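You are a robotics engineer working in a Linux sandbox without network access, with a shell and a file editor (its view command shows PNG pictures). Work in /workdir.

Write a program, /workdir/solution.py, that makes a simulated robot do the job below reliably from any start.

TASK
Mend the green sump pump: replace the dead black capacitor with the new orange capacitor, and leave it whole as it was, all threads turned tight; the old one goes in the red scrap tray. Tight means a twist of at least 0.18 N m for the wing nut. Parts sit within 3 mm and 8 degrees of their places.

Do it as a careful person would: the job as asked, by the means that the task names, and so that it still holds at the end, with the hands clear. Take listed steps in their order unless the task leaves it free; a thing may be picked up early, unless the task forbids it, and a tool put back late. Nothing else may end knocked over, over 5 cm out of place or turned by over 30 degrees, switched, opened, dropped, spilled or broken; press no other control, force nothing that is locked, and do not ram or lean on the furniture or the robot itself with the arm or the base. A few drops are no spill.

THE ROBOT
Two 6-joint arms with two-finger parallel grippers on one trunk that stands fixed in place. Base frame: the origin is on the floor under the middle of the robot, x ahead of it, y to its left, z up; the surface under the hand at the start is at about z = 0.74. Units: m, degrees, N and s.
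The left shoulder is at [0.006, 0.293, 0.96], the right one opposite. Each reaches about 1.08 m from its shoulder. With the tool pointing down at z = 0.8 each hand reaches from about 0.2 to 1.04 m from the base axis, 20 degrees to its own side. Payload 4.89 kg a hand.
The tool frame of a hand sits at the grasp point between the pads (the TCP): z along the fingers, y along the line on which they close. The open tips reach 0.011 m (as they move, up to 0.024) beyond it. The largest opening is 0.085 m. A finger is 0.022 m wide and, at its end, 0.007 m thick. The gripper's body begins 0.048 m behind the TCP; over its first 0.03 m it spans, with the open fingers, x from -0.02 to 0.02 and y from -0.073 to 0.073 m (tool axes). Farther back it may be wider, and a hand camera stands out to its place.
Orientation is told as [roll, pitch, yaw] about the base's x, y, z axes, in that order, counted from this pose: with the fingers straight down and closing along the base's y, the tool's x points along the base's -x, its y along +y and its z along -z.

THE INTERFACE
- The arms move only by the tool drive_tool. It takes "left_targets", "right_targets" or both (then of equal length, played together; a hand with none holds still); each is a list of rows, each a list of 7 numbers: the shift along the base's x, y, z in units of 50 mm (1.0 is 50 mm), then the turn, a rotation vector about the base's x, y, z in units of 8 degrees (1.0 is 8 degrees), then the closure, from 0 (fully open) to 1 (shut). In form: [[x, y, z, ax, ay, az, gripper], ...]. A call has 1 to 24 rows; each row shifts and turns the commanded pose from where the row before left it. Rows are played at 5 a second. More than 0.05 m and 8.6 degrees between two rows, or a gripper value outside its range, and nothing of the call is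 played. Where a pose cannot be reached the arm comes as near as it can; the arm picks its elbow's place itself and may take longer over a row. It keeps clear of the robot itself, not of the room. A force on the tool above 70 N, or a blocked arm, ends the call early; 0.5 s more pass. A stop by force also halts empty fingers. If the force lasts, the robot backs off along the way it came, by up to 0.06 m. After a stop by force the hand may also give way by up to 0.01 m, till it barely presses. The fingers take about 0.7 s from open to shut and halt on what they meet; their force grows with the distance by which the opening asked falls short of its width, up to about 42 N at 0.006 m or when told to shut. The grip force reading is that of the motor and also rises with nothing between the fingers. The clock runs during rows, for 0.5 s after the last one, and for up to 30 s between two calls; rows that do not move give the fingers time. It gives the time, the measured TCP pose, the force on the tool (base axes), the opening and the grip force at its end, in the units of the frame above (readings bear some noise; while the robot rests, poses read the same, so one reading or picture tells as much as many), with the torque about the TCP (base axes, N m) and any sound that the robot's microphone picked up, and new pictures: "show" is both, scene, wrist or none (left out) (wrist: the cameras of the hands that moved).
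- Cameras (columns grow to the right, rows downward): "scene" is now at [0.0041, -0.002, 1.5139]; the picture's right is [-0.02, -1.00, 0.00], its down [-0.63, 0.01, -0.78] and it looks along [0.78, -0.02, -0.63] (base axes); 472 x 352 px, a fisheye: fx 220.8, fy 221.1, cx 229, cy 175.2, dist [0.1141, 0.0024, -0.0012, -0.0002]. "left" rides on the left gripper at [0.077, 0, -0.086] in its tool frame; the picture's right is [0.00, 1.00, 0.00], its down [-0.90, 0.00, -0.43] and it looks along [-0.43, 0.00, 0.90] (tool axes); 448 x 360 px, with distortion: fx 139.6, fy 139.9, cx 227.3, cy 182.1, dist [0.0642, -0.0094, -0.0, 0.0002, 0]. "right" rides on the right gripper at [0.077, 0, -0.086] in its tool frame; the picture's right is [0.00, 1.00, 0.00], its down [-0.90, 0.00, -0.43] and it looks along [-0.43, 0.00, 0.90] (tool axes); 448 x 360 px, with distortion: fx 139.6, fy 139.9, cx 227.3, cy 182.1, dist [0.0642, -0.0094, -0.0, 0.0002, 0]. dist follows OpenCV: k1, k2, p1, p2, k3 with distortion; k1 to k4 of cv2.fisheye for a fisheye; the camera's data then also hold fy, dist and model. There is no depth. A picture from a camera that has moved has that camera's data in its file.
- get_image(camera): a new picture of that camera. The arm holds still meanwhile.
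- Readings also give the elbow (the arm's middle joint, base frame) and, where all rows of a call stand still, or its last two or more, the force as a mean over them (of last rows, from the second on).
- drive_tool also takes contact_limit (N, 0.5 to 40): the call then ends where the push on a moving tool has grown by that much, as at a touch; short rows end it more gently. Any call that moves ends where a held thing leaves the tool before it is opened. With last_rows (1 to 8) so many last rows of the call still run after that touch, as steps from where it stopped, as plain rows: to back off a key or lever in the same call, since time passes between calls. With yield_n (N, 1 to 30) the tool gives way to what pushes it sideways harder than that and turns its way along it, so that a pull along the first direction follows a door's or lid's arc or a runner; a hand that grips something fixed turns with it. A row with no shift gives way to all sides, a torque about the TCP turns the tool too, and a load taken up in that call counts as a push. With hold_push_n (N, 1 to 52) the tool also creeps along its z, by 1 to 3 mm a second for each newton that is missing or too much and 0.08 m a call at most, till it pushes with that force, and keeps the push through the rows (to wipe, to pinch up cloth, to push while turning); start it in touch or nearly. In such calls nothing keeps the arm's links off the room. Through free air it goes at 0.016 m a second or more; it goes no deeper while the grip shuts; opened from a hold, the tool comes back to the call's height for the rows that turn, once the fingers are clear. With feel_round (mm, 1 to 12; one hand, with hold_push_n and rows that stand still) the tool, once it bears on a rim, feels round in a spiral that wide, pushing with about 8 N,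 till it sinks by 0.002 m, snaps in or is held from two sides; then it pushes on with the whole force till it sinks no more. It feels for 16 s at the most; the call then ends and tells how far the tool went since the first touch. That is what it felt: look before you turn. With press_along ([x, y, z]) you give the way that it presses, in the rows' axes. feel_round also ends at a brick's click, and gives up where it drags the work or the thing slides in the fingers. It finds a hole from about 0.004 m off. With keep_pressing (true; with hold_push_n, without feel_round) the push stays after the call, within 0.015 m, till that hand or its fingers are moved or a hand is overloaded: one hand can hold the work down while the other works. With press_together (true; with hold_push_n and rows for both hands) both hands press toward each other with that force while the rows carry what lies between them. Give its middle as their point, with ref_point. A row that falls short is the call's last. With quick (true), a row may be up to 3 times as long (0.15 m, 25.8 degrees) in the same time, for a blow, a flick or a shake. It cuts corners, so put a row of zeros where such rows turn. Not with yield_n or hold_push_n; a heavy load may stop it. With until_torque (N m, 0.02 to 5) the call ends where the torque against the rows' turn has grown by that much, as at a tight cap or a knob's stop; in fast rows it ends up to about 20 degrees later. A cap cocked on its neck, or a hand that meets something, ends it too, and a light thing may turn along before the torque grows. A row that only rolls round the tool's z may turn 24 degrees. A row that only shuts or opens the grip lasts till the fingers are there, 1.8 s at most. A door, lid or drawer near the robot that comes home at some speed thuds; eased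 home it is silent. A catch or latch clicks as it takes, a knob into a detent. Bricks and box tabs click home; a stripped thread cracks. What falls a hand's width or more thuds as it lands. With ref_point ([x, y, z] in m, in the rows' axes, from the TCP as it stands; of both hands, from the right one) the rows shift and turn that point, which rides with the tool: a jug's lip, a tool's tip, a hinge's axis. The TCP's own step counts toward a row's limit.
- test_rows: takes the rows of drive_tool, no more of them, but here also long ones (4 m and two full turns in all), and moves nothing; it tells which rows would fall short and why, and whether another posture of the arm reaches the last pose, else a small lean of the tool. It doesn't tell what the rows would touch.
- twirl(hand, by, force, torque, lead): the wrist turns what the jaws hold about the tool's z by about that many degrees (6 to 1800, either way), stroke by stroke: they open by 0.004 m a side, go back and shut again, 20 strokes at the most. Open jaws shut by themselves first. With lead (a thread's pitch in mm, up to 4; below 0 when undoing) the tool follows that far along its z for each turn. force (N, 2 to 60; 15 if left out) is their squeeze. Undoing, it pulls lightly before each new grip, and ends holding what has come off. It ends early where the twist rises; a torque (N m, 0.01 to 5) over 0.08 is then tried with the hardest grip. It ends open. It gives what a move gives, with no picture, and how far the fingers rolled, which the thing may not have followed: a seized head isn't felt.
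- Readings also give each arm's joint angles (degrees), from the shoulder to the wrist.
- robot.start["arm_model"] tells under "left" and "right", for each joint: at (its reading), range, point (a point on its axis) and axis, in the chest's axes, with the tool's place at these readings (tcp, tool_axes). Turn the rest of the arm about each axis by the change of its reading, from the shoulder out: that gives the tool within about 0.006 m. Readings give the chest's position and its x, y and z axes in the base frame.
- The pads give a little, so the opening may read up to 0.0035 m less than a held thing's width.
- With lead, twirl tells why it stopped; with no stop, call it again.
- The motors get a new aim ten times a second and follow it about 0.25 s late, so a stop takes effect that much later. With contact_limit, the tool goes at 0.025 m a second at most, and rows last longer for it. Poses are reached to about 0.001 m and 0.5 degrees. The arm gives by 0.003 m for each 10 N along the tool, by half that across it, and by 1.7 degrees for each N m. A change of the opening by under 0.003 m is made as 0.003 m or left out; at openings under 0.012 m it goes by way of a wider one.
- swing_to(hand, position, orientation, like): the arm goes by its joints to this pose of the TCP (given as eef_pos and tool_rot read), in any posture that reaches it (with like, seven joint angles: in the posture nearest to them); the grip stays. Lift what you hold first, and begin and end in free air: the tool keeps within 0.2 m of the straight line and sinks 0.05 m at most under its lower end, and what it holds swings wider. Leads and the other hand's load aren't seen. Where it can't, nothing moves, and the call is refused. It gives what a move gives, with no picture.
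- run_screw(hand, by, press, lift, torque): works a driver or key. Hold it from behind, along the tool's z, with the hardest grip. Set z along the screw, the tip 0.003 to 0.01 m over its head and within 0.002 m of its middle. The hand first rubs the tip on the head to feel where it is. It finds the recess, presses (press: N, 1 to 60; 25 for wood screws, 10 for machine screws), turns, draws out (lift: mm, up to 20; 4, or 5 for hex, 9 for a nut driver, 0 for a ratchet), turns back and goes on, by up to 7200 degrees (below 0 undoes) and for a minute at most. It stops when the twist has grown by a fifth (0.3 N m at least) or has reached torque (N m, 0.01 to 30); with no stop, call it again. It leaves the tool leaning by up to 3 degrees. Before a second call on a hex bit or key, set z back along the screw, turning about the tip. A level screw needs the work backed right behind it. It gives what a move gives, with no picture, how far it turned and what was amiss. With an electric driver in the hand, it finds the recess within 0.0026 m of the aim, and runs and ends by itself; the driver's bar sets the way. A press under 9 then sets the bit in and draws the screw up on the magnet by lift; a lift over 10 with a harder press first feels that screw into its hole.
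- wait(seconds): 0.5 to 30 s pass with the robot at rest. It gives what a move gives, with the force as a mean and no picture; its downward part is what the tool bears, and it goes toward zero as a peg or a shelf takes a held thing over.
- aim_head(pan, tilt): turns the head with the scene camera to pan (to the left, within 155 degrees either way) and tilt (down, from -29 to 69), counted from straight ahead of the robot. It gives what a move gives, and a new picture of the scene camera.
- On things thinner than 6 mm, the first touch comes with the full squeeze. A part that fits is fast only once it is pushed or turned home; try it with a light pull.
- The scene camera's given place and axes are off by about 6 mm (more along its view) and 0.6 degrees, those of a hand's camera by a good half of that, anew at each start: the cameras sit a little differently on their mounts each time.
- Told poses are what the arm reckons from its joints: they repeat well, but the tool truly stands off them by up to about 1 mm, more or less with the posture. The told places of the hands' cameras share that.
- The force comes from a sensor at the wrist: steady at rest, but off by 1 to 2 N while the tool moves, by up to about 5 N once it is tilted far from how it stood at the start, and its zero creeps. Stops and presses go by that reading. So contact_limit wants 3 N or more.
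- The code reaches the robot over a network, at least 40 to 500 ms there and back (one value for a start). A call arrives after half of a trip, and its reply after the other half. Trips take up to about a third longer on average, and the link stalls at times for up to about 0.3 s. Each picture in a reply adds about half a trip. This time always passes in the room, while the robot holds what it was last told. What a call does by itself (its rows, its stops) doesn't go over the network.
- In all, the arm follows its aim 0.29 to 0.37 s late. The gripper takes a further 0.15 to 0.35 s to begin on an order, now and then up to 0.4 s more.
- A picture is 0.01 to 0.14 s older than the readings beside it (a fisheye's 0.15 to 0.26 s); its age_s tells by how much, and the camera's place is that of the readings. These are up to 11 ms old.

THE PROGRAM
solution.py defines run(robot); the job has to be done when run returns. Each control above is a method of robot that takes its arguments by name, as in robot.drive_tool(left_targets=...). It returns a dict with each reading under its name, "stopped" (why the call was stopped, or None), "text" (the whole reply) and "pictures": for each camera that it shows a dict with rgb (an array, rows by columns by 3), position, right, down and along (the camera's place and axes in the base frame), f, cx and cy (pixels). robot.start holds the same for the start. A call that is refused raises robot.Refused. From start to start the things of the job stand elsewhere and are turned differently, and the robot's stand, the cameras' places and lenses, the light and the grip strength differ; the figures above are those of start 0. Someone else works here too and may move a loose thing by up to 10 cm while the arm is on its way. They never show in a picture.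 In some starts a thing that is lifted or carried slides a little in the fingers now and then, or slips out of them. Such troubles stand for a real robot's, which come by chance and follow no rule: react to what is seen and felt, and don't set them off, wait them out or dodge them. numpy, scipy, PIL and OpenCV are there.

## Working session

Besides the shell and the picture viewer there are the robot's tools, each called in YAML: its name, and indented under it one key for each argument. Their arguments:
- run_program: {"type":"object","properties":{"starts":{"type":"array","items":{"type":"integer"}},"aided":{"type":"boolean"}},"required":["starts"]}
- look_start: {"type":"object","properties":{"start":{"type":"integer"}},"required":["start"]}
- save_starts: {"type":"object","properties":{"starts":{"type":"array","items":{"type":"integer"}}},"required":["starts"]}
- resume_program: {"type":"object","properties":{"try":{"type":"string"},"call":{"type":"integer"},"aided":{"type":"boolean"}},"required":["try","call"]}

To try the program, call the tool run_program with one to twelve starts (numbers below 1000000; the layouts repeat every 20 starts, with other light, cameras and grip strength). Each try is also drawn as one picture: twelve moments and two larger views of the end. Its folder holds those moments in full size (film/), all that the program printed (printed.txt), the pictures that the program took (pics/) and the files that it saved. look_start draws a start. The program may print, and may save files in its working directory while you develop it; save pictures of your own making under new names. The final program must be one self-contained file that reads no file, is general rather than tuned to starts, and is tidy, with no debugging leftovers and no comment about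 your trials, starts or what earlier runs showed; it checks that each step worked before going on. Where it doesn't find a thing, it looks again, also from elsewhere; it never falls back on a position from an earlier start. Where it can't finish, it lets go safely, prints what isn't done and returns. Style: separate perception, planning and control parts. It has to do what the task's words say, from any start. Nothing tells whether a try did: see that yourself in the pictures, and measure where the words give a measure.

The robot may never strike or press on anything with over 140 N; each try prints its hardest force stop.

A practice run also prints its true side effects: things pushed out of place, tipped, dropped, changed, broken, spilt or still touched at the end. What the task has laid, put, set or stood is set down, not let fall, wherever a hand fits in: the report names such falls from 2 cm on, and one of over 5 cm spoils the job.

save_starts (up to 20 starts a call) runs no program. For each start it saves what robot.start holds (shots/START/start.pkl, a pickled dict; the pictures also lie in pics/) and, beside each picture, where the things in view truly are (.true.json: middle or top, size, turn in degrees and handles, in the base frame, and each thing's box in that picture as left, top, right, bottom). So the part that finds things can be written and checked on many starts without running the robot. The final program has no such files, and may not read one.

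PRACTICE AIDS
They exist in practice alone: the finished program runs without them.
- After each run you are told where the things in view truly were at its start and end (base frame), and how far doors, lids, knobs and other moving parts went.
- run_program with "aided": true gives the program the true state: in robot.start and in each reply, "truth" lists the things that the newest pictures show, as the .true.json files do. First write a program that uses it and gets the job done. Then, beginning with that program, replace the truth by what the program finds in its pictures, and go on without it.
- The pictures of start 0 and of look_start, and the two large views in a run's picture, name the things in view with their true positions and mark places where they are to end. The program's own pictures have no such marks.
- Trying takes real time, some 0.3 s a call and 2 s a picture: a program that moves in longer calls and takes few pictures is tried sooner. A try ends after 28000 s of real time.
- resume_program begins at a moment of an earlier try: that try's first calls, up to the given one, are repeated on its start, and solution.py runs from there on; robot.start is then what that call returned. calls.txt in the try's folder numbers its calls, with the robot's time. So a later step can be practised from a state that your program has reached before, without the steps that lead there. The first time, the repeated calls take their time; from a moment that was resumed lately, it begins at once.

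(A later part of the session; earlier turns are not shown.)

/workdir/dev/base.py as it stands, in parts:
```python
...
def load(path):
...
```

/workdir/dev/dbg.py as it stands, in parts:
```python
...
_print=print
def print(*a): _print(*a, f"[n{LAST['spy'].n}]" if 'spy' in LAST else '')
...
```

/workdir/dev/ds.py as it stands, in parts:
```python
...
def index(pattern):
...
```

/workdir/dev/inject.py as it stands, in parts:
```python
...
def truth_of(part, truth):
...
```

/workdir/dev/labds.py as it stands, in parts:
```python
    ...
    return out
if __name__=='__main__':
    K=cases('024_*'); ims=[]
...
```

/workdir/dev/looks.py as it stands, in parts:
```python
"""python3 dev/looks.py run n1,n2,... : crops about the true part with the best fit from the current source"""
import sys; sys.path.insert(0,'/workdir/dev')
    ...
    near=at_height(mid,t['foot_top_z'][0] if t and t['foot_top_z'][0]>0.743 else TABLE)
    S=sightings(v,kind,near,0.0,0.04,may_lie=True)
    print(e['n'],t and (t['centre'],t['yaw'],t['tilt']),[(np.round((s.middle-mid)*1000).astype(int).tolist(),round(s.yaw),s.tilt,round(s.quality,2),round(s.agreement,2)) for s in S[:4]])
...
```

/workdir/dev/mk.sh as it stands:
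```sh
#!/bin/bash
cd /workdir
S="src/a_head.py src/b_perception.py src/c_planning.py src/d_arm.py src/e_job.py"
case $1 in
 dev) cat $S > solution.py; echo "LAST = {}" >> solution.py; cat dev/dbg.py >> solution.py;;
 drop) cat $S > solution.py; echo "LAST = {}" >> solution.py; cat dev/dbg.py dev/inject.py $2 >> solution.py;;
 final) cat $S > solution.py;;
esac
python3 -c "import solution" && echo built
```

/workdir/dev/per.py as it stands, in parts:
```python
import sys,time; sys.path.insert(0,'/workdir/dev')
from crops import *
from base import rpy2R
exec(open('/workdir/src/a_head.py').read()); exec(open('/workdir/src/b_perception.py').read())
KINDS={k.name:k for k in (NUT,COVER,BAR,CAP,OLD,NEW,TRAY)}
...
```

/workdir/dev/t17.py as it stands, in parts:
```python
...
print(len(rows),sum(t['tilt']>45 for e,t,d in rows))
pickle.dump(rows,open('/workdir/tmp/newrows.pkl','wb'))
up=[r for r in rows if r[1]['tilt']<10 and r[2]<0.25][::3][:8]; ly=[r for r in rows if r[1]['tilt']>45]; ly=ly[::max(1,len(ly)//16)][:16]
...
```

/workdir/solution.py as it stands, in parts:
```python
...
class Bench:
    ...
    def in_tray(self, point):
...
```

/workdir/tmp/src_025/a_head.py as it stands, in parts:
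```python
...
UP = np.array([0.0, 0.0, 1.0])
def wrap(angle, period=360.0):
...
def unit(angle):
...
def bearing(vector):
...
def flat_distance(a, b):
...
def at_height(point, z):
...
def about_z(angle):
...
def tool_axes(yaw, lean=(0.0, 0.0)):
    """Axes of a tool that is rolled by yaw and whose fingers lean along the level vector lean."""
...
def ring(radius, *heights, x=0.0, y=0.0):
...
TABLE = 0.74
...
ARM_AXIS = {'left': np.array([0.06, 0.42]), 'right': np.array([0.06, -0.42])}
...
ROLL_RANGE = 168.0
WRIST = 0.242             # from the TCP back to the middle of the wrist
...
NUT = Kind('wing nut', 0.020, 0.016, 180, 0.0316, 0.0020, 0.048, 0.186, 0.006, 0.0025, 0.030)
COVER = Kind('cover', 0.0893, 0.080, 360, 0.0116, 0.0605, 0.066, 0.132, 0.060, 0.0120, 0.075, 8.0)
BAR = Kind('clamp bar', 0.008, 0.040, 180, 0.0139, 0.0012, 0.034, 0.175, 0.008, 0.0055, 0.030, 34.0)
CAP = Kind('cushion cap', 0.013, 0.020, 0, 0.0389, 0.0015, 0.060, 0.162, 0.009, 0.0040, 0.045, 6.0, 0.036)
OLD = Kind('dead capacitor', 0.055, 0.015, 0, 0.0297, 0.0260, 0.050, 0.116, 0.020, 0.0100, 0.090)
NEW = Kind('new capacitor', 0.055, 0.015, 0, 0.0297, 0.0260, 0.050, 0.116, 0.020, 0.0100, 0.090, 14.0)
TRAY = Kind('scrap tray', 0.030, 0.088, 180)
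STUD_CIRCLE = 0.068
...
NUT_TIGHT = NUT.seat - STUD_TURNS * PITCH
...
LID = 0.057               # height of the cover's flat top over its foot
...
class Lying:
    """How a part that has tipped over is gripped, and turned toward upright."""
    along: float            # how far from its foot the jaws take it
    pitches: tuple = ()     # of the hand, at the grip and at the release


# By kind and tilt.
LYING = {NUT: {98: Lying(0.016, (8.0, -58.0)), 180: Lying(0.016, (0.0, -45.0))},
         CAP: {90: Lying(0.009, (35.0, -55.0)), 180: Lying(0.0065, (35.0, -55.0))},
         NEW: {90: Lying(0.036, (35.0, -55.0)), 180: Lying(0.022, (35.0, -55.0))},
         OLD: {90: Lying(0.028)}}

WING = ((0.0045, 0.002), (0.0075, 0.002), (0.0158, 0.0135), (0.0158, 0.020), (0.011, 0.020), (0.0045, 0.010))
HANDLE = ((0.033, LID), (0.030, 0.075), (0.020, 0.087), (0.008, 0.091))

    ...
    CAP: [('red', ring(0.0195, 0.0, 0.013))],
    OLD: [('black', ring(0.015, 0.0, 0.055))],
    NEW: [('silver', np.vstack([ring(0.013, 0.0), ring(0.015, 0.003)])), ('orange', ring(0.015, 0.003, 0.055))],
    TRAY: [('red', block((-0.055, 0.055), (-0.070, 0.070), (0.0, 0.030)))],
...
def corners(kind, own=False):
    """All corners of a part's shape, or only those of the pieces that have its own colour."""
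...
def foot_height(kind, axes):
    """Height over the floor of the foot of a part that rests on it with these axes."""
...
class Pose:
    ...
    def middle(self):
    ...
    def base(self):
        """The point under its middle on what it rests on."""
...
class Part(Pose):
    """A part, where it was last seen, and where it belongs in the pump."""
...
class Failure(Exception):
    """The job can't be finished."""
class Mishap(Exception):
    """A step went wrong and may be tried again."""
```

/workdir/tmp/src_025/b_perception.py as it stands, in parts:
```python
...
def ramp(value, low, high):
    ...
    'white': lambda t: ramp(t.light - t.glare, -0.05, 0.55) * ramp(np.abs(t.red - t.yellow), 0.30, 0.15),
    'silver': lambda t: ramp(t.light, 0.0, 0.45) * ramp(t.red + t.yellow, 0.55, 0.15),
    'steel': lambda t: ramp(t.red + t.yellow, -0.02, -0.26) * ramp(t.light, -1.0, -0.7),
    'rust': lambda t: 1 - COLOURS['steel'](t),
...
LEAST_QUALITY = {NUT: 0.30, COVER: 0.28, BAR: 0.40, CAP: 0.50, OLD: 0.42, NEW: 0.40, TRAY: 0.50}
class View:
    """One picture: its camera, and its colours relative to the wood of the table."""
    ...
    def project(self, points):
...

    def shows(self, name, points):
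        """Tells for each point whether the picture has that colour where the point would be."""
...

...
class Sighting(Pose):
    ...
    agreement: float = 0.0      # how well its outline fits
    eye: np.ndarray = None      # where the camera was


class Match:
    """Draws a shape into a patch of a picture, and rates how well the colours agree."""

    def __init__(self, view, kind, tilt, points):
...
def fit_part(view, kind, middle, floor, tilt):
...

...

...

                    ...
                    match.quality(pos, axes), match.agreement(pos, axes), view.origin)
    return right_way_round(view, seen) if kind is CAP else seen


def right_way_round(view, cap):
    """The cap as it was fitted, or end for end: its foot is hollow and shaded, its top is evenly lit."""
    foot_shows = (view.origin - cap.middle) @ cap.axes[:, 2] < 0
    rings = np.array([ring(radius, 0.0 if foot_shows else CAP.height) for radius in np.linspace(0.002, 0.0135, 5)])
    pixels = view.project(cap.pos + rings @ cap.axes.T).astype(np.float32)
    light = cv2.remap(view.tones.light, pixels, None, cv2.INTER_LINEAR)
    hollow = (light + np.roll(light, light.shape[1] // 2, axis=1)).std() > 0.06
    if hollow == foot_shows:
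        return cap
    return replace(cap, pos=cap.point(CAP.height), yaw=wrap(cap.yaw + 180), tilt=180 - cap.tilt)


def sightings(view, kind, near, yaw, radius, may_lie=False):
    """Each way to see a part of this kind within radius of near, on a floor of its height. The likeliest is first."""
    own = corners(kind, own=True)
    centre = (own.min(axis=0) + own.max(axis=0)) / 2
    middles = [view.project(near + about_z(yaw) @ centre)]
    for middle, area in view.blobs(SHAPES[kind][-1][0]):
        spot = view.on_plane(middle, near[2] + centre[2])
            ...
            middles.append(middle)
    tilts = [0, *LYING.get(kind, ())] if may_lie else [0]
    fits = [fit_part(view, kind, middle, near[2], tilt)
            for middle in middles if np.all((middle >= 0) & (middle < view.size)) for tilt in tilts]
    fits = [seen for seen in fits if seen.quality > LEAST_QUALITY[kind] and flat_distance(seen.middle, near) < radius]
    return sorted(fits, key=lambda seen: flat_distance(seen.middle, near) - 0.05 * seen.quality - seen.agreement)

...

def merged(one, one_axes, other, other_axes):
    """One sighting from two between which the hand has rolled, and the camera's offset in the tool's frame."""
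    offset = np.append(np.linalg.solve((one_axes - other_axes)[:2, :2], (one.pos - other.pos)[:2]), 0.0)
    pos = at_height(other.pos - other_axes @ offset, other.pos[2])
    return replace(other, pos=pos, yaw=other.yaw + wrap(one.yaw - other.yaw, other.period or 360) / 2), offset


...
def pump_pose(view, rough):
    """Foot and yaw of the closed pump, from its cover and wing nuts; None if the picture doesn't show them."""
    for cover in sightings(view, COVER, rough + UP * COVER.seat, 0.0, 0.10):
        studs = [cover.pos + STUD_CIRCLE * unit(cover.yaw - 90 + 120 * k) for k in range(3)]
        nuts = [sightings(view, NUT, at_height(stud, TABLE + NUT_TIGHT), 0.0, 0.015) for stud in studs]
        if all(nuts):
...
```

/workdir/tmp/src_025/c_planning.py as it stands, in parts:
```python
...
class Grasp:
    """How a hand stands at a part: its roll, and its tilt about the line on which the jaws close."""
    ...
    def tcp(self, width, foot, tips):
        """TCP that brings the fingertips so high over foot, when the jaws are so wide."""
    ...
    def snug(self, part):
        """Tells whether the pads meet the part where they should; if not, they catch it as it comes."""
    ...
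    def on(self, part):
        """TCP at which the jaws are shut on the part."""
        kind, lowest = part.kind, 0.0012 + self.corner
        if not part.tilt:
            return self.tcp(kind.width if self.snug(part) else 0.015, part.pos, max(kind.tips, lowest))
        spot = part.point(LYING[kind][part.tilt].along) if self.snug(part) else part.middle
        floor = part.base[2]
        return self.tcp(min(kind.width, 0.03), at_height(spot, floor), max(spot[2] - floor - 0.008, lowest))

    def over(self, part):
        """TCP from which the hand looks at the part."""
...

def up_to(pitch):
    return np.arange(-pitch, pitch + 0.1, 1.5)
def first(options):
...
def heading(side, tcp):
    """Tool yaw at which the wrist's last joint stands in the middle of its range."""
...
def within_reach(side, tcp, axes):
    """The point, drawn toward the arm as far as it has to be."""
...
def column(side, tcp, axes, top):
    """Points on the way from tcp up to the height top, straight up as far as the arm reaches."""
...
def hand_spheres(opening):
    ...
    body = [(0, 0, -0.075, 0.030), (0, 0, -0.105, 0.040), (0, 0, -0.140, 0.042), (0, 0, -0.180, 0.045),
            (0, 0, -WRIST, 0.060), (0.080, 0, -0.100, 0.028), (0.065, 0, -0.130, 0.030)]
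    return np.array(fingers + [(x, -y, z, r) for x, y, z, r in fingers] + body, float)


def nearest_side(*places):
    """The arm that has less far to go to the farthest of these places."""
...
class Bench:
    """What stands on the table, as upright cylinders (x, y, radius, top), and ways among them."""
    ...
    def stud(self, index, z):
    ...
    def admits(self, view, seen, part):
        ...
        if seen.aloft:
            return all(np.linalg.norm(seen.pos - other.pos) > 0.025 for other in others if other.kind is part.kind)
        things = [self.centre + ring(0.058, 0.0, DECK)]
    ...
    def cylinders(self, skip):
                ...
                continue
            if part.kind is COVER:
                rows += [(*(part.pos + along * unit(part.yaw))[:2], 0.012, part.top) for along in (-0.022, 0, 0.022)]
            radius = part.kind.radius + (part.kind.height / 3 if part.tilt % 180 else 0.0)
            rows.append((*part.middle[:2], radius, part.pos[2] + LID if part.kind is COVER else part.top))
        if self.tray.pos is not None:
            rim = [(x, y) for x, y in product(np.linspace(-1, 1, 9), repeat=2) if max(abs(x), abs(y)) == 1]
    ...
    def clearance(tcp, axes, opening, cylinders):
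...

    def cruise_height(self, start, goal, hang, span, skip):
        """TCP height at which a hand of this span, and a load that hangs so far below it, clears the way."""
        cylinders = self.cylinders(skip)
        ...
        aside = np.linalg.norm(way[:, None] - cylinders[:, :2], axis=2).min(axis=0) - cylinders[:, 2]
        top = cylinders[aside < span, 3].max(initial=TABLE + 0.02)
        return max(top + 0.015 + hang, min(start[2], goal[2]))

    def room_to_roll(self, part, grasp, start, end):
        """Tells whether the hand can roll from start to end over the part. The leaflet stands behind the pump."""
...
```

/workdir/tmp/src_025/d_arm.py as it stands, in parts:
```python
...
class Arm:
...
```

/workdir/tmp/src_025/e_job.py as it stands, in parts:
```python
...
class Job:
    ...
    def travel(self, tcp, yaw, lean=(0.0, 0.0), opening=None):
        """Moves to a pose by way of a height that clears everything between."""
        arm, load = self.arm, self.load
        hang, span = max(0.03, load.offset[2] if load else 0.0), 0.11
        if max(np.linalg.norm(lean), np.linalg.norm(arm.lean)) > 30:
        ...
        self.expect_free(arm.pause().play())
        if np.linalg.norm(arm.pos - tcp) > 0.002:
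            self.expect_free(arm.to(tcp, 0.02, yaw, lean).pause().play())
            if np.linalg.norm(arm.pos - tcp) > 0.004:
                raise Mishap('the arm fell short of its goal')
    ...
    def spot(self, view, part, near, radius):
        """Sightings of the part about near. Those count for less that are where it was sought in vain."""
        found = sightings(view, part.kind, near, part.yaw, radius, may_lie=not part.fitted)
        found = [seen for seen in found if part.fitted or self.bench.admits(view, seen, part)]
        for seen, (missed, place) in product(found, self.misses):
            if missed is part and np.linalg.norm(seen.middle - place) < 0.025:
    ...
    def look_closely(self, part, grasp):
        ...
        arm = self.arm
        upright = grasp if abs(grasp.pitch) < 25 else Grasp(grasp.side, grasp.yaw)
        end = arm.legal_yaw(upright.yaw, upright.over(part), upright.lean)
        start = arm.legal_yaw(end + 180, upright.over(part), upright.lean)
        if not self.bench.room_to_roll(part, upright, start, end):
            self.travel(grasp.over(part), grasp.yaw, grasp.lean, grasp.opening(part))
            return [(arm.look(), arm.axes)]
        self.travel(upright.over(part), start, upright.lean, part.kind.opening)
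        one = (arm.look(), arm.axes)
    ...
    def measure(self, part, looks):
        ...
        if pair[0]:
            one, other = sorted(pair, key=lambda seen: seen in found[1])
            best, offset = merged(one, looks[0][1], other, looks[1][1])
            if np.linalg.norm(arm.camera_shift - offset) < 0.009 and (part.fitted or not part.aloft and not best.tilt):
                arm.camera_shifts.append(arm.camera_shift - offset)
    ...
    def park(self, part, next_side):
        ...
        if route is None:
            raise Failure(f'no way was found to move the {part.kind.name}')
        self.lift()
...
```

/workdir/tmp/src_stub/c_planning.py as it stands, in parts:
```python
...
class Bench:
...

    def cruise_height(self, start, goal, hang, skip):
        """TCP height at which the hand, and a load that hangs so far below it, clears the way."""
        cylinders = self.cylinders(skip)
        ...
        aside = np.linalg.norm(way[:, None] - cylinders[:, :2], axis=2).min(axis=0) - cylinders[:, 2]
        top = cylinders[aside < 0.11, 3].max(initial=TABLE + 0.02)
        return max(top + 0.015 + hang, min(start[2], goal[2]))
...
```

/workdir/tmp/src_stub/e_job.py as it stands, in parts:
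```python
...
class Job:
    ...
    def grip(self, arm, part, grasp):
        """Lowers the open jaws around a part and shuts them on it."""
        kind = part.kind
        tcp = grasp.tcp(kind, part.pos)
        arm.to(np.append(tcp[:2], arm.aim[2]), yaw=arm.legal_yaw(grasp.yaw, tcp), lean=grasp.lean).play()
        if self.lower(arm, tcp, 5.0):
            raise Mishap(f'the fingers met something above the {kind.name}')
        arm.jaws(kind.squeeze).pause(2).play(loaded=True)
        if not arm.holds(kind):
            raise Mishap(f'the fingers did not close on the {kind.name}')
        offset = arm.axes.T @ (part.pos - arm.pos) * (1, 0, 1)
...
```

View /workdir/tmp/v.png

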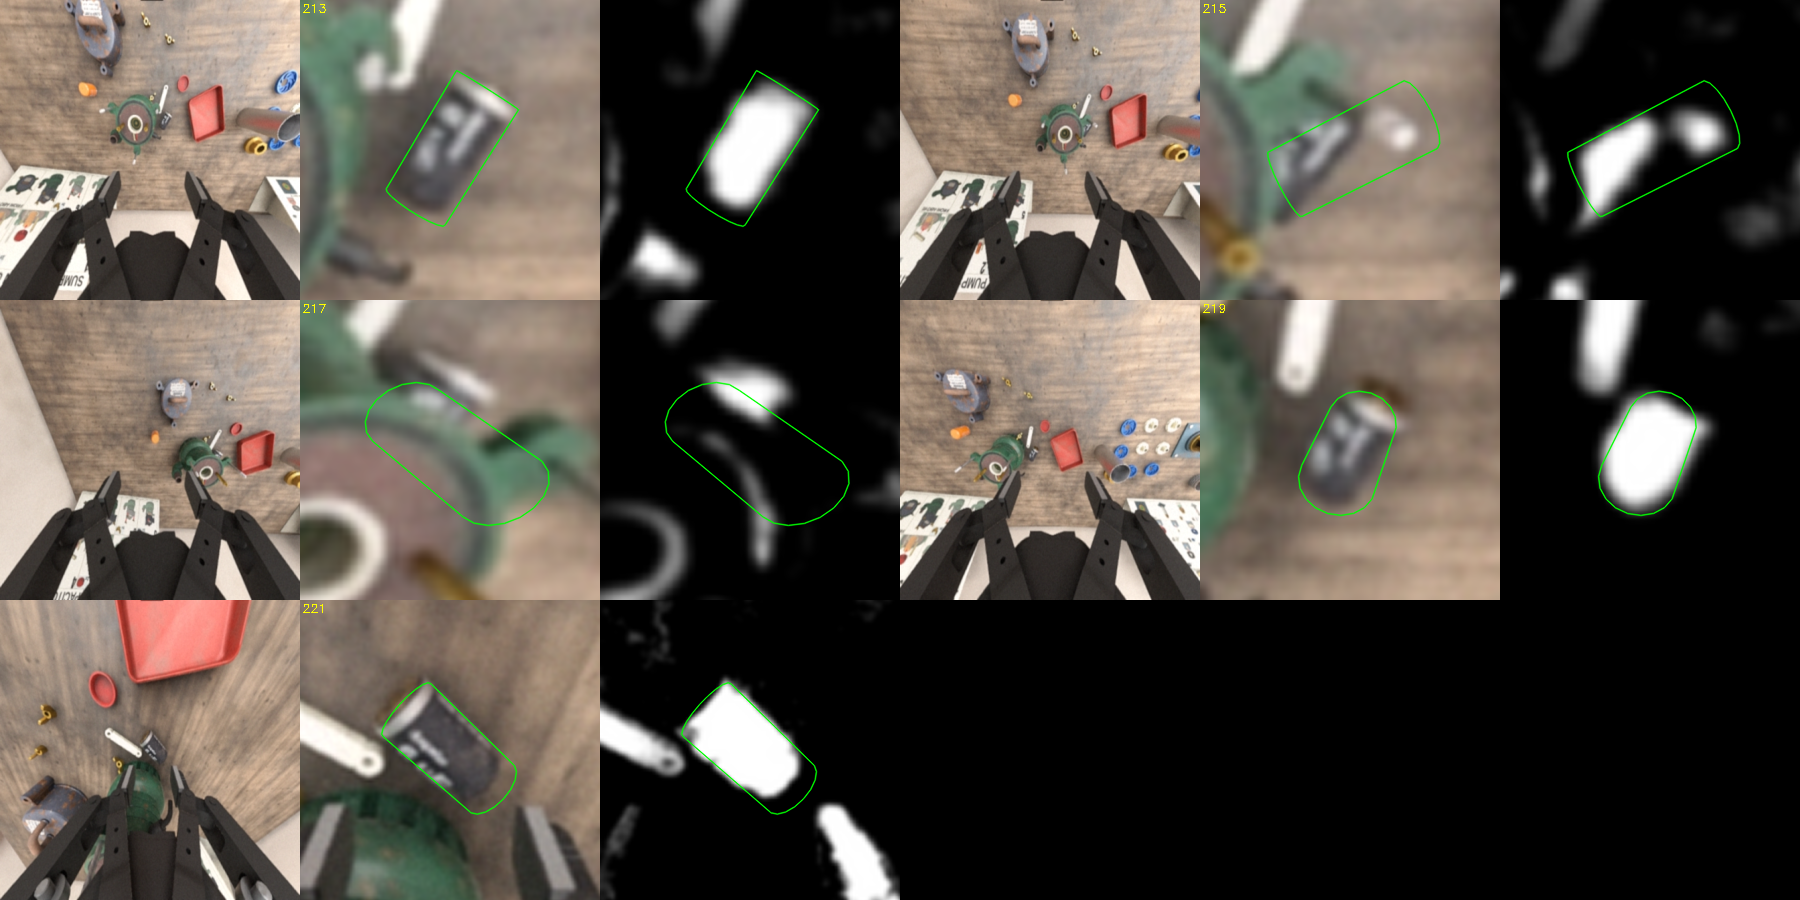

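```bash
cd /workdir; python3 - <<'E'
import re
def sub(f,a,b):
    s=open(f).read(); assert s.count(a)==1,(f,a,s.count(a)); open(f,'w').write(s.replace(a,b))
A,B,C,D,E=('src/'+n for n in ('a_head.py','b_perception.py','c_planning.py','d_arm.py','e_job.py'))
sub(A,'''    along: float            # how far from its foot the jaws take it
    pitches''','''    along: float            # how far from its foot the jaws take it
    tips: float             # height of the fingertips over the floor
    pitches''')
sub(A,'''LYING = {NUT: {98: Lying(0.016, (8.0, -58.0)), 180: Lying(0.016, (0.0, -45.0))},
         CAP: {90: Lying(0.009, (35.0, -55.0)), 180: Lying(0.0065, (35.0, -55.0))},
         NEW: {90: Lying(0.036, (35.0, -55.0)), 180: Lying(0.022, (35.0, -55.0))},
         OLD: {90: Lying(0.028)}}''','''LYING = {NUT: {98: Lying(0.015, -0.0008, (3.0, -62.0)), 180: Lying(0.016, 0.0005, (0.0, -45.0))},
         CAP: {90: Lying(0.009, 0.012, (35.0, -55.0)), 180: Lying(0.0065, 0.001, (35.0, -55.0))},
         NEW: {90: Lying(0.036, 0.004, (35.0, -55.0)), 180: Lying(0.022, 0.025, (35.0, -55.0))},
         OLD: {90: Lying(0.028, 0.004)}}''')
sub(A,'''    OLD: [('black', ring(0.015, 0.0, 0.055))],
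    NEW: [('silver', np.vstack([ring(0.013, 0.0), ring(0.015, 0.003)])), ('orange', ring(0.015, 0.003, 0.055))],''',
'''    OLD: [('black', CAN)],
    NEW: [('orange', CAN)],''')
sub(A,'''HANDLE = (''','''CAN = np.vstack([ring(0.0125, 0.0, 0.055), ring(0.015, 0.003, 0.052)])
HANDLE = (''')
sub(B,'''    'silver': lambda t: ramp(t.light, 0.0, 0.45) * ramp(t.red + t.yellow, 0.55, 0.15),
''','')
sub(B,'''    return right_way_round(view, seen) if kind is CAP else seen


def right_way_round(view, cap):
    """The cap as it was fitted, or end for end: its foot is hollow and shaded, its top is evenly lit."""
    foot_shows = (view.origin - cap.middle) @ cap.axes[:, 2] < 0
    rings = np.array([ring(radius, 0.0 if foot_shows else CAP.height) for radius in np.linspace(0.002, 0.0135, 5)])
    pixels = view.project(cap.pos + rings @ cap.axes.T).astype(np.float32)
    light = cv2.remap(view.tones.light, pixels, None, cv2.INTER_LINEAR)
    hollow = (light + np.roll(light, light.shape[1] // 2, axis=1)).std() > 0.06
    if hollow == foot_shows:
        return cap
    return replace(cap, pos=cap.point(CAP.height), yaw=wrap(cap.yaw + 180), tilt=180 - cap.tilt)
''','''    flipped = replace(seen, pos=seen.point(kind.height), yaw=wrap(seen.yaw + 180), tilt=180 - tilt)
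    if kind is CAP:
        return seen if hollow_shows(view, seen) == seen.foot_shows else flipped
    return max(seen, flipped, key=lambda way: band_shows(view, way)) if kind is NEW else seen


def hollow_shows(view, cap):
    """Tells whether the end of the cap that faces the camera is its hollow foot; its top is evenly lit."""
    rings = [ring(radius, 0.0 if cap.foot_shows else CAP.height) for radius in np.linspace(0.002, 0.0135, 5)]
    light = view.sample(view.tones.light, cap.pos + np.array(rings) @ cap.axes.T)
    return (light + np.roll(light, light.shape[1] // 2, axis=1)).std() > 0.06


def band_shows(view, capacitor):
    """How plainly the picture shows the silver band and the dark contacts at a capacitor's foot."""
    toward = (capacitor.eye - capacitor.pos) @ capacitor.axes
    arc = NEW.radius * np.array([unit(bearing(toward) + angle) for angle in range(-40, 41, 10)])
    marks = [arc + UP * height for height in np.arange(0.002, 0.0121, 0.001)]
    marks += [ring(0.006, 0.0)[::2]] * capacitor.foot_shows
    redness = view.sample(view.tones.red, capacitor.pos + np.array(marks) @ capacitor.axes.T).mean(axis=1)
    return -redness.min()
''')
sub(B,'''    eye: np.ndarray = None      # where the camera was
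''','''    eye: np.ndarray = None      # where the camera was

    @property
    def foot_shows(self):
        return bool((self.eye - self.middle) @ self.axes[:, 2] < 0)
''')
sub(B,'''    def shows(self, name, points):''','''    def sample(self, values, points):
        """Values of a map at a grid of points."""
        return cv2.remap(np.float32(values), np.float32(self.project(points)), None, cv2.INTER_LINEAR)

    def shows(self, name, points):''')
sub(B,'''def merged(one, one_axes, other, other_axes):
    """One sighting from two between which the hand has rolled, and the camera's offset in the tool's frame."""
    offset = np.append(np.linalg.solve((one_axes - other_axes)[:2, :2], (one.pos - other.pos)[:2]), 0.0)
    pos = at_height(other.pos - other_axes @ offset, other.pos[2])
    return replace(other, pos=pos, yaw=other.yaw + wrap(one.yaw - other.yaw, other.period or 360) / 2), offset
''','''def merged(best, best_axes, other, other_axes):
    """One sighting from two between which the hand has rolled, and the camera's offset in the tool's frame."""
    offset = np.append(np.linalg.solve((other_axes - best_axes)[:2, :2], (other.middle - best.middle)[:2]), 0.0)
    pos = at_height(best.pos - best_axes @ offset, best.pos[2])
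    return replace(best, pos=pos, yaw=best.yaw + wrap(other.yaw - best.yaw, 180) / 2), offset
''')
sub(E,'''            one, other = sorted(pair, key=lambda seen: seen in found[1])
            best, offset = merged(one, looks[0][1], other, looks[1][1])
''','''            axes = [looks[seen in found[1]][1] for seen in pair]
            best, offset = merged(pair[0], axes[0], pair[1], axes[1])
''')
sub(C,'''        kind, lowest = part.kind, 0.0012 + self.corner
        if not part.tilt:
            return self.tcp(kind.width if self.snug(part) else 0.015, part.pos, max(kind.tips, lowest))
        spot = part.point(LYING[kind][part.tilt].along) if self.snug(part) else part.middle
        floor = part.base[2]
        return self.tcp(min(kind.width, 0.03), at_height(spot, floor), max(spot[2] - floor - 0.008, lowest))
''','''        kind = part.kind
        width = kind.width if self.snug(part) else 0.015
        if not part.tilt:
            return self.tcp(width, part.pos, max(kind.tips, 0.0012 + self.corner))
        lying = LYING[kind][part.tilt]
        spot = part.point(lying.along) if self.snug(part) else part.middle
        return self.tcp(width, at_height(spot, part.base[2]), max(lying.tips, min(lying.tips, 0.001) + self.corner))
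''')
sub(C,'''            (0, 0, -WRIST, 0.060), (0.080, 0, -0.100, 0.028), (0.065, 0, -0.130, 0.030)]
    return np.array(fingers + [(x, -y, z, r) for x, y, z, r in fingers] + body, float)
''','''            (0, 0, -WRIST, 0.060), (0.076, 0, -0.104, 0.028), (0.065, 0, -0.130, 0.030)]
    bracket = [(-0.040, 0.005, z, 0.017) for z in (-0.098, -0.120, -0.142)]
    return np.array([(x, side * y, z, r) for x, y, z, r in fingers + bracket for side in (1, -1)] + body, float)
''')
sub(C,'''            if part.kind is COVER:
                rows += [(*(part.pos + along * unit(part.yaw))[:2], 0.012, part.top) for along in (-0.022, 0, 0.022)]
            radius = part.kind.radius + (part.kind.height / 3 if part.tilt % 180 else 0.0)
            rows.append((*part.middle[:2], radius, part.pos[2] + LID if part.kind is COVER else part.top))
''','''            along = unit(part.yaw)
            if part.kind is COVER:
                ears = [STUD_CIRCLE * unit(part.yaw + angle) for angle in (30, 150, 270)]
                pieces = [(0.0, 0.056, LID), *((ear, 0.012, LID - 0.008) for ear in ears),
                          *((x * along, 0.012, COVER.height) for x in (-0.022, 0.0, 0.022))]
            elif part.kind is BAR:
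                pieces = [(x * along, 0.010, BAR.height) for x in np.linspace(-0.032, 0.032, 6)]
            else:
                spread = max(part.kind.height / 2 - 0.013, 0.0) if part.tilt % 180 else 0.0
                pieces = [(x * along, part.kind.radius + 0.002, part.top - part.base[2]) for x in {-spread, spread}]
            rows += [(*(part.base + offset)[:2], radius, part.base[2] + top) for offset, radius, top in pieces]
''')
sub(C,'''np.linalg.norm(seen.pos - other.pos) > 0.025 for''','''flat_distance(seen.middle, other.middle) > 0.02 for''')
sub(C,'''    def cruise_height(self, start, goal, hang, span, skip):
        """TCP height at which a hand of this span, and a load that hangs so far below it, clears the way."""''','''    def cruise_height(self, start, goal, hang, skip):
        """TCP height at which the hand, and a load that hangs so far below it, clears the way."""''')
sub(C,"cylinders[aside < span, 3]","cylinders[aside < 0.11, 3]")
sub(C,'''    def room_to_roll(''','''    def cramped(self, points, axes, opening, skip):
        """Tells whether the hand passes close by something at one of these points."""
        cylinders = self.cylinders(skip)
        return any(self.clearance(point, axes, opening, cylinders) < 0.012 for point in points)

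    def room_to_roll(''')
sub(C,'''def up_to(pitch):''','''def upright(lean):
    """The lean with which a hand travels and rolls: none instead of a steep one."""
    return np.asarray(lean, float) * (np.linalg.norm(lean) < 25)


def up_to(pitch):''')
s=open(E).read()
a=s.index("        arm, load = self.arm, self.load\n        hang, span"); b=s.index("        if np.linalg.norm(arm.pos - tcp) > 0.002:")
s=s[:a]+'''        arm, load, side = self.arm, self.load, self.arm.side
        hang, skip = (max(0.03, np.linalg.norm(load.offset)), load.part) if load else (0.03, None)
        step, roll_step = (0.03, 14.0) if load else (0.045, 23.5)
        yaw, axes = arm.legal_yaw(yaw, tcp, lean), tool_axes(yaw, lean)
        top = self.bench.cruise_height(arm.aim, tcp, hang, skip) if self.bench else tcp[2]
        for point in column(side, arm.aim, arm.axes, top)[1:]:
            arm.to(point, step)
        descent = column(side, tcp, axes, top)[::-1]
        leans = upright(arm.lean), upright(lean)
        ends = [within_reach(side, point, tool_axes(0.0, tilt)) for point, tilt in zip((arm.aim, descent[0]), leans)]
        middles = [heading(side, end - WRIST * tool_axes(0.0, tilt)[:, 2]) for end, tilt in zip(ends, leans)]
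        if np.any(leans[0] != arm.lean):
            arm.to(ends[0], step, lean=leans[0])
        arm.roll(float(np.clip(yaw, max(middles) - ROLL_RANGE, min(middles) + ROLL_RANGE)), roll_step)
        if opening is not None:
            arm.jaws(opening)
        arm.pause().to(ends[1], step, lean=leans[1]).roll(yaw, roll_step).to(descent[0], step, lean=lean)
        options = {}
        if self.bench and self.bench.cramped(descent[1:], axes, max(arm.opening, arm.width), skip):
            self.expect_free(arm.pause().play())
            options = {'contact_limit': 8.0}
        for point in descent[1:]:
            arm.to(point, step)
        self.expect_free(arm.pause().play(**options))
'''+s[b:]
s=s.replace("yaw, lean).pause().play())\n            if np.linalg.norm(arm.pos - tcp) > 0.004","yaw, lean).pause().play(contact_limit=8.0))\n            if np.linalg.norm(arm.pos - tcp) > 0.004")
s=s.replace('''        upright = grasp if abs(grasp.pitch) < 25 else Grasp(grasp.side, grasp.yaw)
        end = arm.legal_yaw(upright.yaw, upright.over(part), upright.lean)
        start = arm.legal_yaw(end + 180, upright.over(part), upright.lean)
        if not self.bench.room_to_roll(part, upright, start, end):''','''        stance = grasp if upright(grasp.lean).any() else Grasp(grasp.side, grasp.yaw)
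        end = arm.legal_yaw(stance.yaw, stance.over(part), stance.lean)
        start = arm.legal_yaw(end + 180, stance.over(part), stance.lean)
        if not self.bench.room_to_roll(part, stance, start, end):''')
s=s.replace("self.travel(upright.over(part), start, upright.lean, part.kind.opening)","self.travel(stance.over(part), start, stance.lean, part.kind.opening)")
s=s.replace("raise Failure(f'no way was found to move the","raise Mishap(f'no way was found to move the")
open(E,'w').write(s)
E
cat > dev/t18.py <<'E'
import sys; sys.path.insert(0,'/workdir/dev')
from per import *
rows=pickle.load(open('/workdir/tmp/newrows.pkl','rb'))
up=[r for r in rows if r[1]['tilt']<10][::4]; ly=[r for r in rows if r[1]['tilt']>45]
for name,R in (('up',up),('ly',ly)):
  out=[]
  for e,t,d in R:
    v=View(pic(e)); mid=np.array(t['centre']); uv=v.project(mid)
    if np.any(uv<20) or np.any(uv>v.size-20): continue
    S=sightings(v,NEW,at_height(mid,TABLE),0.0,0.04,may_lie=True)
    if not S: out.append('-'); continue
    s=S[0]; fl=replace(s,pos=s.point(NEW.height),yaw=s.yaw+180,tilt=180-s.tilt)
    m=band_shows(v,s)-band_shows(v,fl)
    out.append(f"{d*100:.0f}:{'' if abs(s.tilt-t['tilt'])<20 else 'T%d!'%s.tilt}{'' if s.tilt!=90 else 'y%d,'%wrap(s.yaw-t['yaw'])}{flat_distance(s.middle,mid)*1000:.0f}/{m:.1f}")
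  print(name,' '.join(out))
E
python3 dev/t18.py
```

```text
up 43:8/0.0 43:7/0.1 43:T180!6/0.0 - 26:T180!8/0.0 40:T180!6/0.0 43:T180!7/0.1 34:T90!y-55,22/0.2 40:7/0.1 43:T180!7/0.0 41:T180!7/0.0 30:T180!3/0.1 36:5/0.2 - 41:2/0.1 36:2/0.2 30:3/0.0 - 41:2/0.1 43:2/0.1 38:3/0.1 - 36:4/0.1 - 35:T180!6/0.0 - 35:T90!y21,20/0.2 - 38:T180!7/0.0 36:6/0.0 39:7/0.1 - 44:6/0.1 - 40:T180!10/0.0 31:T180!6/0.0 39:6/0.1 - 40:6/0.2 35:3/0.0 42:T180!5/0.0 40:1/0.1 33:3/0.0 36:2/0.2 34:2/0.1 35:6/0.2 38:1/0.2 35:2/0.1 36:T180!1/0.0 - 37:T90!y162,16/0.1 45:5/0.1 39:4/0.0 39:4/0.1 39:4/0.0 39:3/0.0 21:T180!1/0.1 39:T180!5/0.0 42:6/0.0 36:0/0.1 44:4/0.1 - 38:3/0.1 35:3/0.1 30:3/0.1 44:5/0.1 21:T90!y-69,14/0.4 34:6/0.1 44:5/0.1 43:3/0.0 31:6/0.0 36:3/0.1 - 40:3/0.1 38:2/0.1 34:4/0.1 37:4/0.1 36:4/0.1 42:5/0.1 35:3/0.1 42:T90!y-171,17/0.2 18:2/0.3 38:9/0.2 35:11/0.2 - 18:9/0.3 39:2/0.2 - 18:T180!2/0.0 32:4/0.1 31:2/0.1 36:2/0.1 - - 17:2/0.2 44:4/0.0 43:6/0.0 16:3/0.2 44:5/0.0 41:T180!6/0.1 44:5/0.0 41:T180!5/0.1 43:T180!6/0.0 40:2/0.0
ly 42:y89,3/0.0 41:y87,3/0.0 33:y87,3/0.0 31:y-90,8/0.0 31:y-90,7/0.1 41:y89,6/0.1 19:y89,4/0.3 19:y89,4/0.1 19:y88,1/0.4 19:y89,4/0.2 41:y89,4/0.2 18:y89,4/0.2 20:y89,2/0.3 18:y89,3/0.4 20:y-89,4/0.1 18:y90,3/0.2 19:y88,1/0.5 18:y90,4/0.4 20:y87,1/0.4 18:y89,3/0.2 19:y89,1/0.4 41:y89,3/0.2 18:y89,4/0.2 20:y89,2/0.4 18:y90,3/0.4 20:y88,1/0.5 18:y89,3/0.2 19:y88,2/0.5 19:y89,1/0.4 19:y90,4/0.2 18:y89,3/0.4 20:y88,1/0.5 41:y89,4/0.2 18:y90,4/0.2 20:y89,2/0.4 18:y89,4/0.4 20:y89,1/0.4 18:y89,4/0.2 19:y89,1/0.5 18:y88,3/0.4 20:y-91,5/0.2 18:y89,3/0.2 19:y89,1/0.5 41:y90,3/0.2 18:y89,4/0.2 20:y90,1/0.4 19:y89,1/0.4 19:y89,4/0.3 18:y89,4/0.4 20:y89,0/0.4 18:y89,4/0.2 19:y89,1/0.5 18:y89,4/0.4 20:y88,1/0.4 41:y89,4/0.2 39:y88,3/0.2 18:y89,4/0.2 20:y88,1/0.4 19:y88,1/0.4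 19:y89,3/0.3 18:y89,4/0.4 20:y-91,5/0.1 18:y89,3/0.2 19:y88,1/0.5 18:y89,4/0.4 20:y89,2/0.3
```

```bash
cd /workdir; python3 - <<'E'
def sub(f,a,b):
    s=open(f).read(); assert s.count(a)==1,(f,a,s.count(a)); open(f,'w').write(s.replace(a,b))
B='src/b_perception.py'
s=open(B).read(); a=s.index("def band_shows"); b=s.index("def sightings(")
s=s[:a]+'''def foot_marks(view, capacitor):
    """How plainly the picture shows the new capacitor's foot: its dark contacts if it stands, else its silver band."""
    tones = view.tones
    if capacitor.tilt % 180:
        toward = bearing((capacitor.eye - capacitor.pos) @ capacitor.axes)
        arc = NEW.radius * np.array([unit(toward + angle) for angle in range(-40, 41, 10)])
        band = capacitor.pos + np.array([arc + UP * height for height in np.arange(0.001, 0.0101, 0.001)]) @ capacitor.axes.T
        return view.sample(tones.light / 2 - tones.red - tones.yellow, band).mean(axis=1).max()
    face = capacitor.pos + ring(0.006, 0.0)[None]
    return -view.sample(tones.light + tones.red, face).mean() if capacitor.foot_shows else 0.0


'''+s[b:]
s=s.replace("band_shows(view, way)","foot_marks(view, way)")
open(B,'w').write(s)
E
sed -i 's/band_shows/foot_marks/g' dev/t18.py; python3 dev/t18.py
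```

```text
up 43:8/0.3 43:7/0.3 43:6/0.1 - 26:8/0.1 40:6/0.2 43:7/0.1 34:T90!y-55,22/0.5 40:7/0.2 43:7/0.1 41:7/0.2 30:3/0.2 36:5/0.4 - 41:2/0.4 36:2/0.4 30:3/0.4 - 41:2/0.3 43:2/0.4 38:3/0.4 - 36:4/0.4 - 35:6/0.4 - 35:T90!y21,20/0.5 - 38:7/0.3 36:6/0.3 39:7/0.3 - 44:6/0.3 - 40:10/0.2 31:6/0.2 39:6/0.4 - 40:6/0.4 35:3/0.4 42:5/0.4 40:1/0.3 33:3/0.3 36:2/0.2 34:2/0.2 35:6/0.4 38:1/0.3 35:2/0.2 36:1/0.3 - 37:T90!y162,16/0.2 45:5/0.4 39:4/0.3 39:4/0.3 39:4/0.3 39:3/0.3 21:1/0.4 39:5/0.3 42:6/0.5 36:0/0.4 44:4/0.4 - 38:3/0.4 35:3/0.4 30:3/0.4 44:5/0.4 21:T90!y-69,14/1.0 34:6/0.4 44:5/0.4 43:3/0.4 31:6/0.4 36:3/0.4 - 40:3/0.3 38:2/0.3 34:4/0.4 37:4/0.3 36:4/0.2 42:5/0.3 35:3/0.4 42:T90!y-171,17/0.4 18:2/0.4 38:9/0.5 35:11/0.5 - 18:9/0.4 39:2/0.5 - 18:2/0.7 32:4/0.3 31:2/0.3 36:2/0.4 - - 17:2/0.3 44:4/0.4 43:6/0.4 16:3/0.4 44:5/0.4 41:6/0.4 44:5/0.4 41:5/0.4 43:6/0.4 40:2/0.4
ly 42:y89,3/0.5 41:y87,3/0.1 33:y87,3/0.1 31:y-90,8/0.3 31:y-90,7/0.0 41:y89,6/0.3 19:y89,4/1.3 19:y89,4/0.5 19:y88,1/1.3 19:y89,4/0.7 41:y89,4/0.8 18:y89,4/0.8 20:y89,2/1.5 18:y89,3/1.4 20:y90,4/0.3 18:y90,3/0.8 19:y88,1/1.4 18:y90,4/1.3 20:y87,1/1.4 18:y89,3/0.8 19:y89,1/1.4 41:y89,3/0.8 18:y89,4/0.9 20:y89,2/1.5 18:y90,3/1.4 20:y88,1/1.4 18:y89,3/0.8 19:y88,2/1.4 19:y89,1/1.3 19:y90,4/0.8 18:y89,3/1.4 20:y88,1/1.4 41:y89,4/0.7 18:y90,4/0.9 20:y89,2/1.5 18:y89,4/1.2 20:y89,1/1.3 18:y89,4/0.8 19:y89,1/1.4 18:y88,3/1.3 20:y88,5/0.2 18:y89,3/0.8 19:y89,1/1.5 41:y90,3/0.8 18:y89,4/0.8 20:y90,1/1.5 19:y89,1/1.3 19:y89,4/0.8 18:y89,4/1.3 20:y89,0/1.2 18:y89,4/0.7 19:y89,1/1.4 18:y89,4/1.2 20:y88,1/1.2 41:y89,4/0.8 39:y88,3/0.6 18:y89,4/0.8 20:y88,1/1.5 19:y88,1/1.3 19:y89,3/0.8 18:y89,4/1.2 20:y89,5/0.3 18:y89,3/0.8 19:y88,1/1.5 18:y89,4/1.2 20:y89,2/0.9
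```

```bash
cd /workdir; python3 - <<'E'
def sub(f,a,b):
    s=open(f).read(); assert s.count(a)==1,(f,a,s.count(a)); open(f,'w').write(s.replace(a,b))
A,B,C,D,E=('src/'+n for n in ('a_head.py','b_perception.py','c_planning.py','d_arm.py','e_job.py'))
sub(B,"face).mean() if capacitor.foot_shows else 0.0","face).mean() if capacitor.foot_shows else 0.15")
sub(B,'''def sightings(view, kind, near, yaw, radius, may_lie=False):
    """Each way to see a part of this kind within radius of near, on a floor of its height. The likeliest is first."""
    own = corners(kind, own=True)
    centre = (own.min(axis=0) + own.max(axis=0)) / 2
    middles = [view.project(near + about_z(yaw) @ centre)]
''','''def sightings(view, part, near, radius):
    """Each way to see the part within radius of near, on a floor of that height. The likeliest is first."""
    kind = part.kind
    own = corners(kind, own=True)
    centre = (own.min(axis=0) + own.max(axis=0)) / 2
    middles = [view.project(near + about_z(part.yaw) @ centre)]
''')
sub(B,"tilts = [0, *LYING.get(kind, ())] if may_lie else [0]","tilts = [0] if part.fitted else [0, *LYING.get(kind, ())]")
sub(B,'''    fits = [seen for seen in fits if seen.quality > LEAST_QUALITY[kind] and flat_distance(seen.middle, near) < radius]
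''','''    fits = [replace(seen, agreement=seen.agreement - 0.03 * (seen.tilt != part.tilt)) for seen in fits
            if seen.quality > LEAST_QUALITY[kind] and flat_distance(seen.middle, near) < radius]
''')
sub(B,"sightings(view, COVER, rough + UP * COVER.seat, 0.0, 0.10)","sightings(view, Part(COVER, fitted=True), rough + UP * COVER.seat, 0.10)")
sub(B,"sightings(view, NUT, at_height(stud, TABLE + NUT_TIGHT), 0.0, 0.015)","sightings(view, Part(NUT, fitted=True), at_height(stud, TABLE + NUT_TIGHT), 0.015)")
sub(E,'''        found = sightings(view, part.kind, near, part.yaw, radius, may_lie=not part.fitted)
        found = [seen for seen in found if part.fitted or self.bench.admits(view, seen, part)]
''','''        found = [seen for seen in sightings(view, part, near, radius) if part.fitted or self.bench.admits(view, seen, part)]
''')
sub('dev/looks.py',"sightings(v,kind,near,0.0,0.04,may_lie=True)","sightings(v,Part(kind,tilt=e['part'][4]),near,0.04)")
E
cat > dev/cover.py <<'E'
"""planning coverage: python3 dev/cover.py kind tilt Cx Cy"""
import sys,time
for f in ('a_head','b_perception','c_planning'): exec(open(f'/workdir/src/{f}.py').read())
KINDS={'nut':NUT,'cover':COVER,'bar':BAR,'cap':CAP,'old':OLD,'new':NEW}
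class Wood:
    def shows(s,n,p): return np.ones(p.shape[:-1],bool)
def bench_for(C,upto,newpos=(-0.1,-0.14)):
    nuts=[Part(NUT,fitted=True) for _ in range(3)]; cover,bar,cap,old=(Part(k,fitted=True) for k in (COVER,BAR,CAP,OLD))
    new=Part(NEW,C+(*newpos,0)); tray=Part(TRAY,C+(-0.08,0.21,0),90.0)
    parts=[*nuts,cover,bar,cap,old,new]; b=Bench(C,parts,tray); b.views=[Wood()]
    for p in parts:
        p.home=b.stud(nuts.index(p),NUT.seat) if p.kind is NUT else C+UP*p.kind.seat
        if p.fitted: p.pos,p.yaw=p.home,90.0
    main=nearest_side(*(n.home for n in nuts))
    for p in parts[:upto]:
        r=b.plan_parking(p,[main],main); p.pos=r.goal; p.yaw=p.yaw+r.put.yaw-r.take.yaw; p.fitted=False
    return b,main,parts
if __name__=='__main__':
    kind=KINDS[sys.argv[1]]; tilt=int(sys.argv[2]); C=np.array([float(sys.argv[3]),float(sys.argv[4]),TABLE])
    b,main,parts=bench_for(C,{NUT:3,COVER:4,BAR:5}.get(kind,6))
    if kind is NEW: parts[6].pos=b.tray.pos; parts[6].fitted=False
    part=next(p for p in parts if p.kind is kind); part.fitted=False; rng=np.random.default_rng(0); t0=time.time(); worst=0
    print(main,[np.round((p.pos-C)[:2],2).tolist() for p in parts])
    for x in np.arange(0.20,-0.25,-0.04):
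        row=''
        for y in np.arange(0.28,-0.29,-0.04):
            part.tilt=tilt; part.yaw=rng.uniform(-180,180); spot=b.floor(C+(x,y,0))
            part.pos=spot-part.axes[:,2]*(0.5,0.5,0)*kind.height+UP*foot_height(kind,part.axes)
            cyl=b.cylinders(part); own=min(kind.radius,0.02) if kind is not COVER else 0.07
            gap=np.hypot(cyl[:,0]-spot[0],cyl[:,1]-spot[1])-cyl[:,2]
            if gap[cyl[:,3]>0.1].min()<own*0.7: row+=' #'; continue
            t=time.time()
            r=None if tilt else b.plan_transfer(main,part,part.home,up_to(18 if kind is NUT else 6))
            if r: ch='.'
            else:
                sides=sorted(ARM_AXIS,key=lambda s:s!=nearest_side(part.pos))
                r=b.plan_parking(part,sides,main)
                ch='X' if r is None else 'r' if r.take.pitch!=r.put.pitch else 'L' if not r.take.snug(part) else 's' if abs(r.take.pitch)>25 else 'p'
            worst=max(worst,time.time()-t); row+=' '+ch
        print(f'{x:5.2f}',row)
    print('worst',round(worst,1))
E
for a in "nut 0" "nut 98" ; do (python3 dev/cover.py $a 0.745 -0.03 > "tmp/c_$a.txt" &) ; done; sleep 100; paste tmp/c_nut*.txt
```

```text
right [[-0.18, -0.06], [-0.19, 0.02], [-0.18, -0.14], [0.0, 0.0], [0.0, 0.0], [0.0, 0.0], [0.0, 0.0], [-0.1, -0.14]]	
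 0.20  p p p p p p . L . . L . . . .	
 0.16  p p p p p p . . . . . . . . .	
 0.12  p p p p p L . . . . . . . . .	
 0.08  p p . . p L X # X # L . . . .	
 0.04  p . . . . # # # # # L . . . .	
-0.00  L # # # L X # # # X . . . . .	
-0.04  X X L # L # # # # # L . . . .	
-0.08  X L L # . L . L . . L . L . .	
-0.12  X X L # . . . p . . L p . . .	
-0.16  . # # # . . . . . . # # . . .	
-0.20  . . . . . . # # . . # # . . .	
-0.24  . . . . . . . L . . . . . . .	
worst 7.0	
```

```bash
cd /workdir; cat > dev/lab.py <<'E'
# recovery lab: drop one kind of part again and again, and fetch it back each time
def truth_now(job,part):
    job.robot.aim_head(pan=0,tilt=48)
    c=[t for t in truth_of(part,LAST['truth']) if 'centre' in t and not (part.kind is NUT and t['centre'][2]>0.925 and t['tilt']<3)]
    return c[0] if c else None
def lab(robot):
    job=Job(robot); rng=np.random.default_rng(zlib.crc32(np.asarray(robot.start['pictures']['scene']['rgb']).tobytes())+CONFIG['seed'])
    job.persist(job.survey,None); b=job.bench
    name=CONFIG['kinds'][int(rng.integers(len(CONFIG['kinds'])))]
    part={'nut':job.nuts[0],'new':job.new,'cap':job.cap,'bar':job.bar,'old':job.old,'cover':job.cover}[name]
    for p in job.parts[:{'nut':1,'new':0,'cover':4,'bar':5,'cap':6,'old':6}[name]]: job.persist(job.remove,p)
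    def pick(part):
        if part.kind is OLD:
            if not part.fitted and b.in_tray(part.middle): part.pos=part.pos
            job.fetch(part,lambda:first(b.plan_transfer(s,part,b.floor(job.tray.pos),up_to(6 if part.fitted else 24)) for s in ([job.main] if part.fitted else ARM_AXIS)),job.main)
        else:
            job.remove(part)
            job.fetch(part,lambda:None if part.tilt else b.plan_transfer(job.main,part,part.home,up_to(18 if part.kind is NUT else 6)),job.main)
        job.lift()
    job.persist(pick,part)
    for trial in range(CONFIG['n']):
        ang=rng.uniform(110,250); r=rng.uniform(*CONFIG['r']); spot=b.centre+r*unit(ang); spot[0]=max(spot[0],0.42)
        arm=job.arm; h=rng.uniform(*CONFIG['h'])
        lean=rng.uniform(*CONFIG['lean'])*unit(arm.yaw)[:2]
        job.travel(at_height(spot,TABLE+max(h,0.26)),arm.yaw)
        if not b.cramped([at_height(spot,TABLE+h)],tool_axes(arm.yaw,lean),0.05,part): arm.to(at_height(spot,TABLE+h))
        arm.to(lean=lean).pause().jaws(0.07).pause(6).play(); arm.to(arm.aim+UP*0.02).to(lean=(0,0)).play()
        n0=LAST['spy'].n; state=[]
        def step(part):
            if not state: state.append(1); raise Mishap('lab')
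            if len(state)==1:
                c=[t for t in truth_of(part,LAST['truth']) if 'centre' in t and not (part.kind is NUT and t['centre'][2]>0.925 and t['tilt']<3)]
                t=min(c,key=lambda t:flat_distance(t['centre'],part.middle)) if c else None
                state.append(f"{name} n{n0} "+(f"at{np.round((np.array(t['centre'])-b.centre)*100).astype(int).tolist()} t{t['tilt']:.0f} err{flat_distance(t['centre'],part.middle)*1000:.0f} b{part.tilt}" if t else '?'))
            pick(part)
        del MSG[:]
        try: job.persist(step,part); res='ok'
        except Failure as f: res=f'FAIL {f}'
        c=[t for t in truth_of(part,LAST['truth']) if 'centre' in t]; t=min(c,key=lambda t:np.linalg.norm(np.array(t['centre'])-job.arm.pos)) if c else None
        _print(state[1] if len(state)>1 else f'{name} n{n0}',res,f"+{LAST['spy'].n-n0}",f"t{t['tilt']:.0f}" if t else '',' | '.join(MSG[1:]))
        if res!='ok': break
    job.withdraw()
MSG=[]
def print(*a):
    if str(a[0]).startswith('calls'): return
    MSG.append(str(a[0]).replace('Trouble: ','').replace('the ','')[:-1]+f"@{LAST['spy'].n}")
_run=lab
E
cat > dev/lab_nut.py <<'E'
CONFIG={'seed':0,'kinds':['nut'],'n':8,'r':(0.12,0.24),'h':(0.07,0.2),'lean':(-40,0)}
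E
sed -i 's#^ final)# lab) cat $S > solution.py; echo "LAST = {}" >> solution.py; cat dev/dbg.py dev/inject.py dev/lab.py $2 >> solution.py;;\n final)#' dev/mk.sh; dev/mk.sh lab dev/lab_nut.py; cat "tmp/c_nut 98.txt"
```

```text
built
right [[-0.18, -0.06], [-0.19, 0.02], [-0.18, -0.14], [0.0, 0.0], [0.0, 0.0], [0.0, 0.0], [0.0, 0.0], [-0.1, -0.14]]
 0.20  r p r p p p p L p p L r r r r
 0.16  r r p r p p p p p p r r r r r
 0.12  r r r r p L p L p r p r r r r
 0.08  r r r r p L X # X # L r p r r
 0.04  r r r r p # # # # # L p r r p
-0.00  L # # # L X # # # X p p r r r
-0.04  X X L # L # # # # # L p r r r
-0.08  X L p # r L p L p p L L p r r
-0.12  X X X # r r r p r r L L r r r
-0.16  r # # # r r r p r r # # r r r
-0.20  r r r r r r # # r r # # r r r
-0.24  r r r r r r r L r r r r r r r
worst 6.9
```

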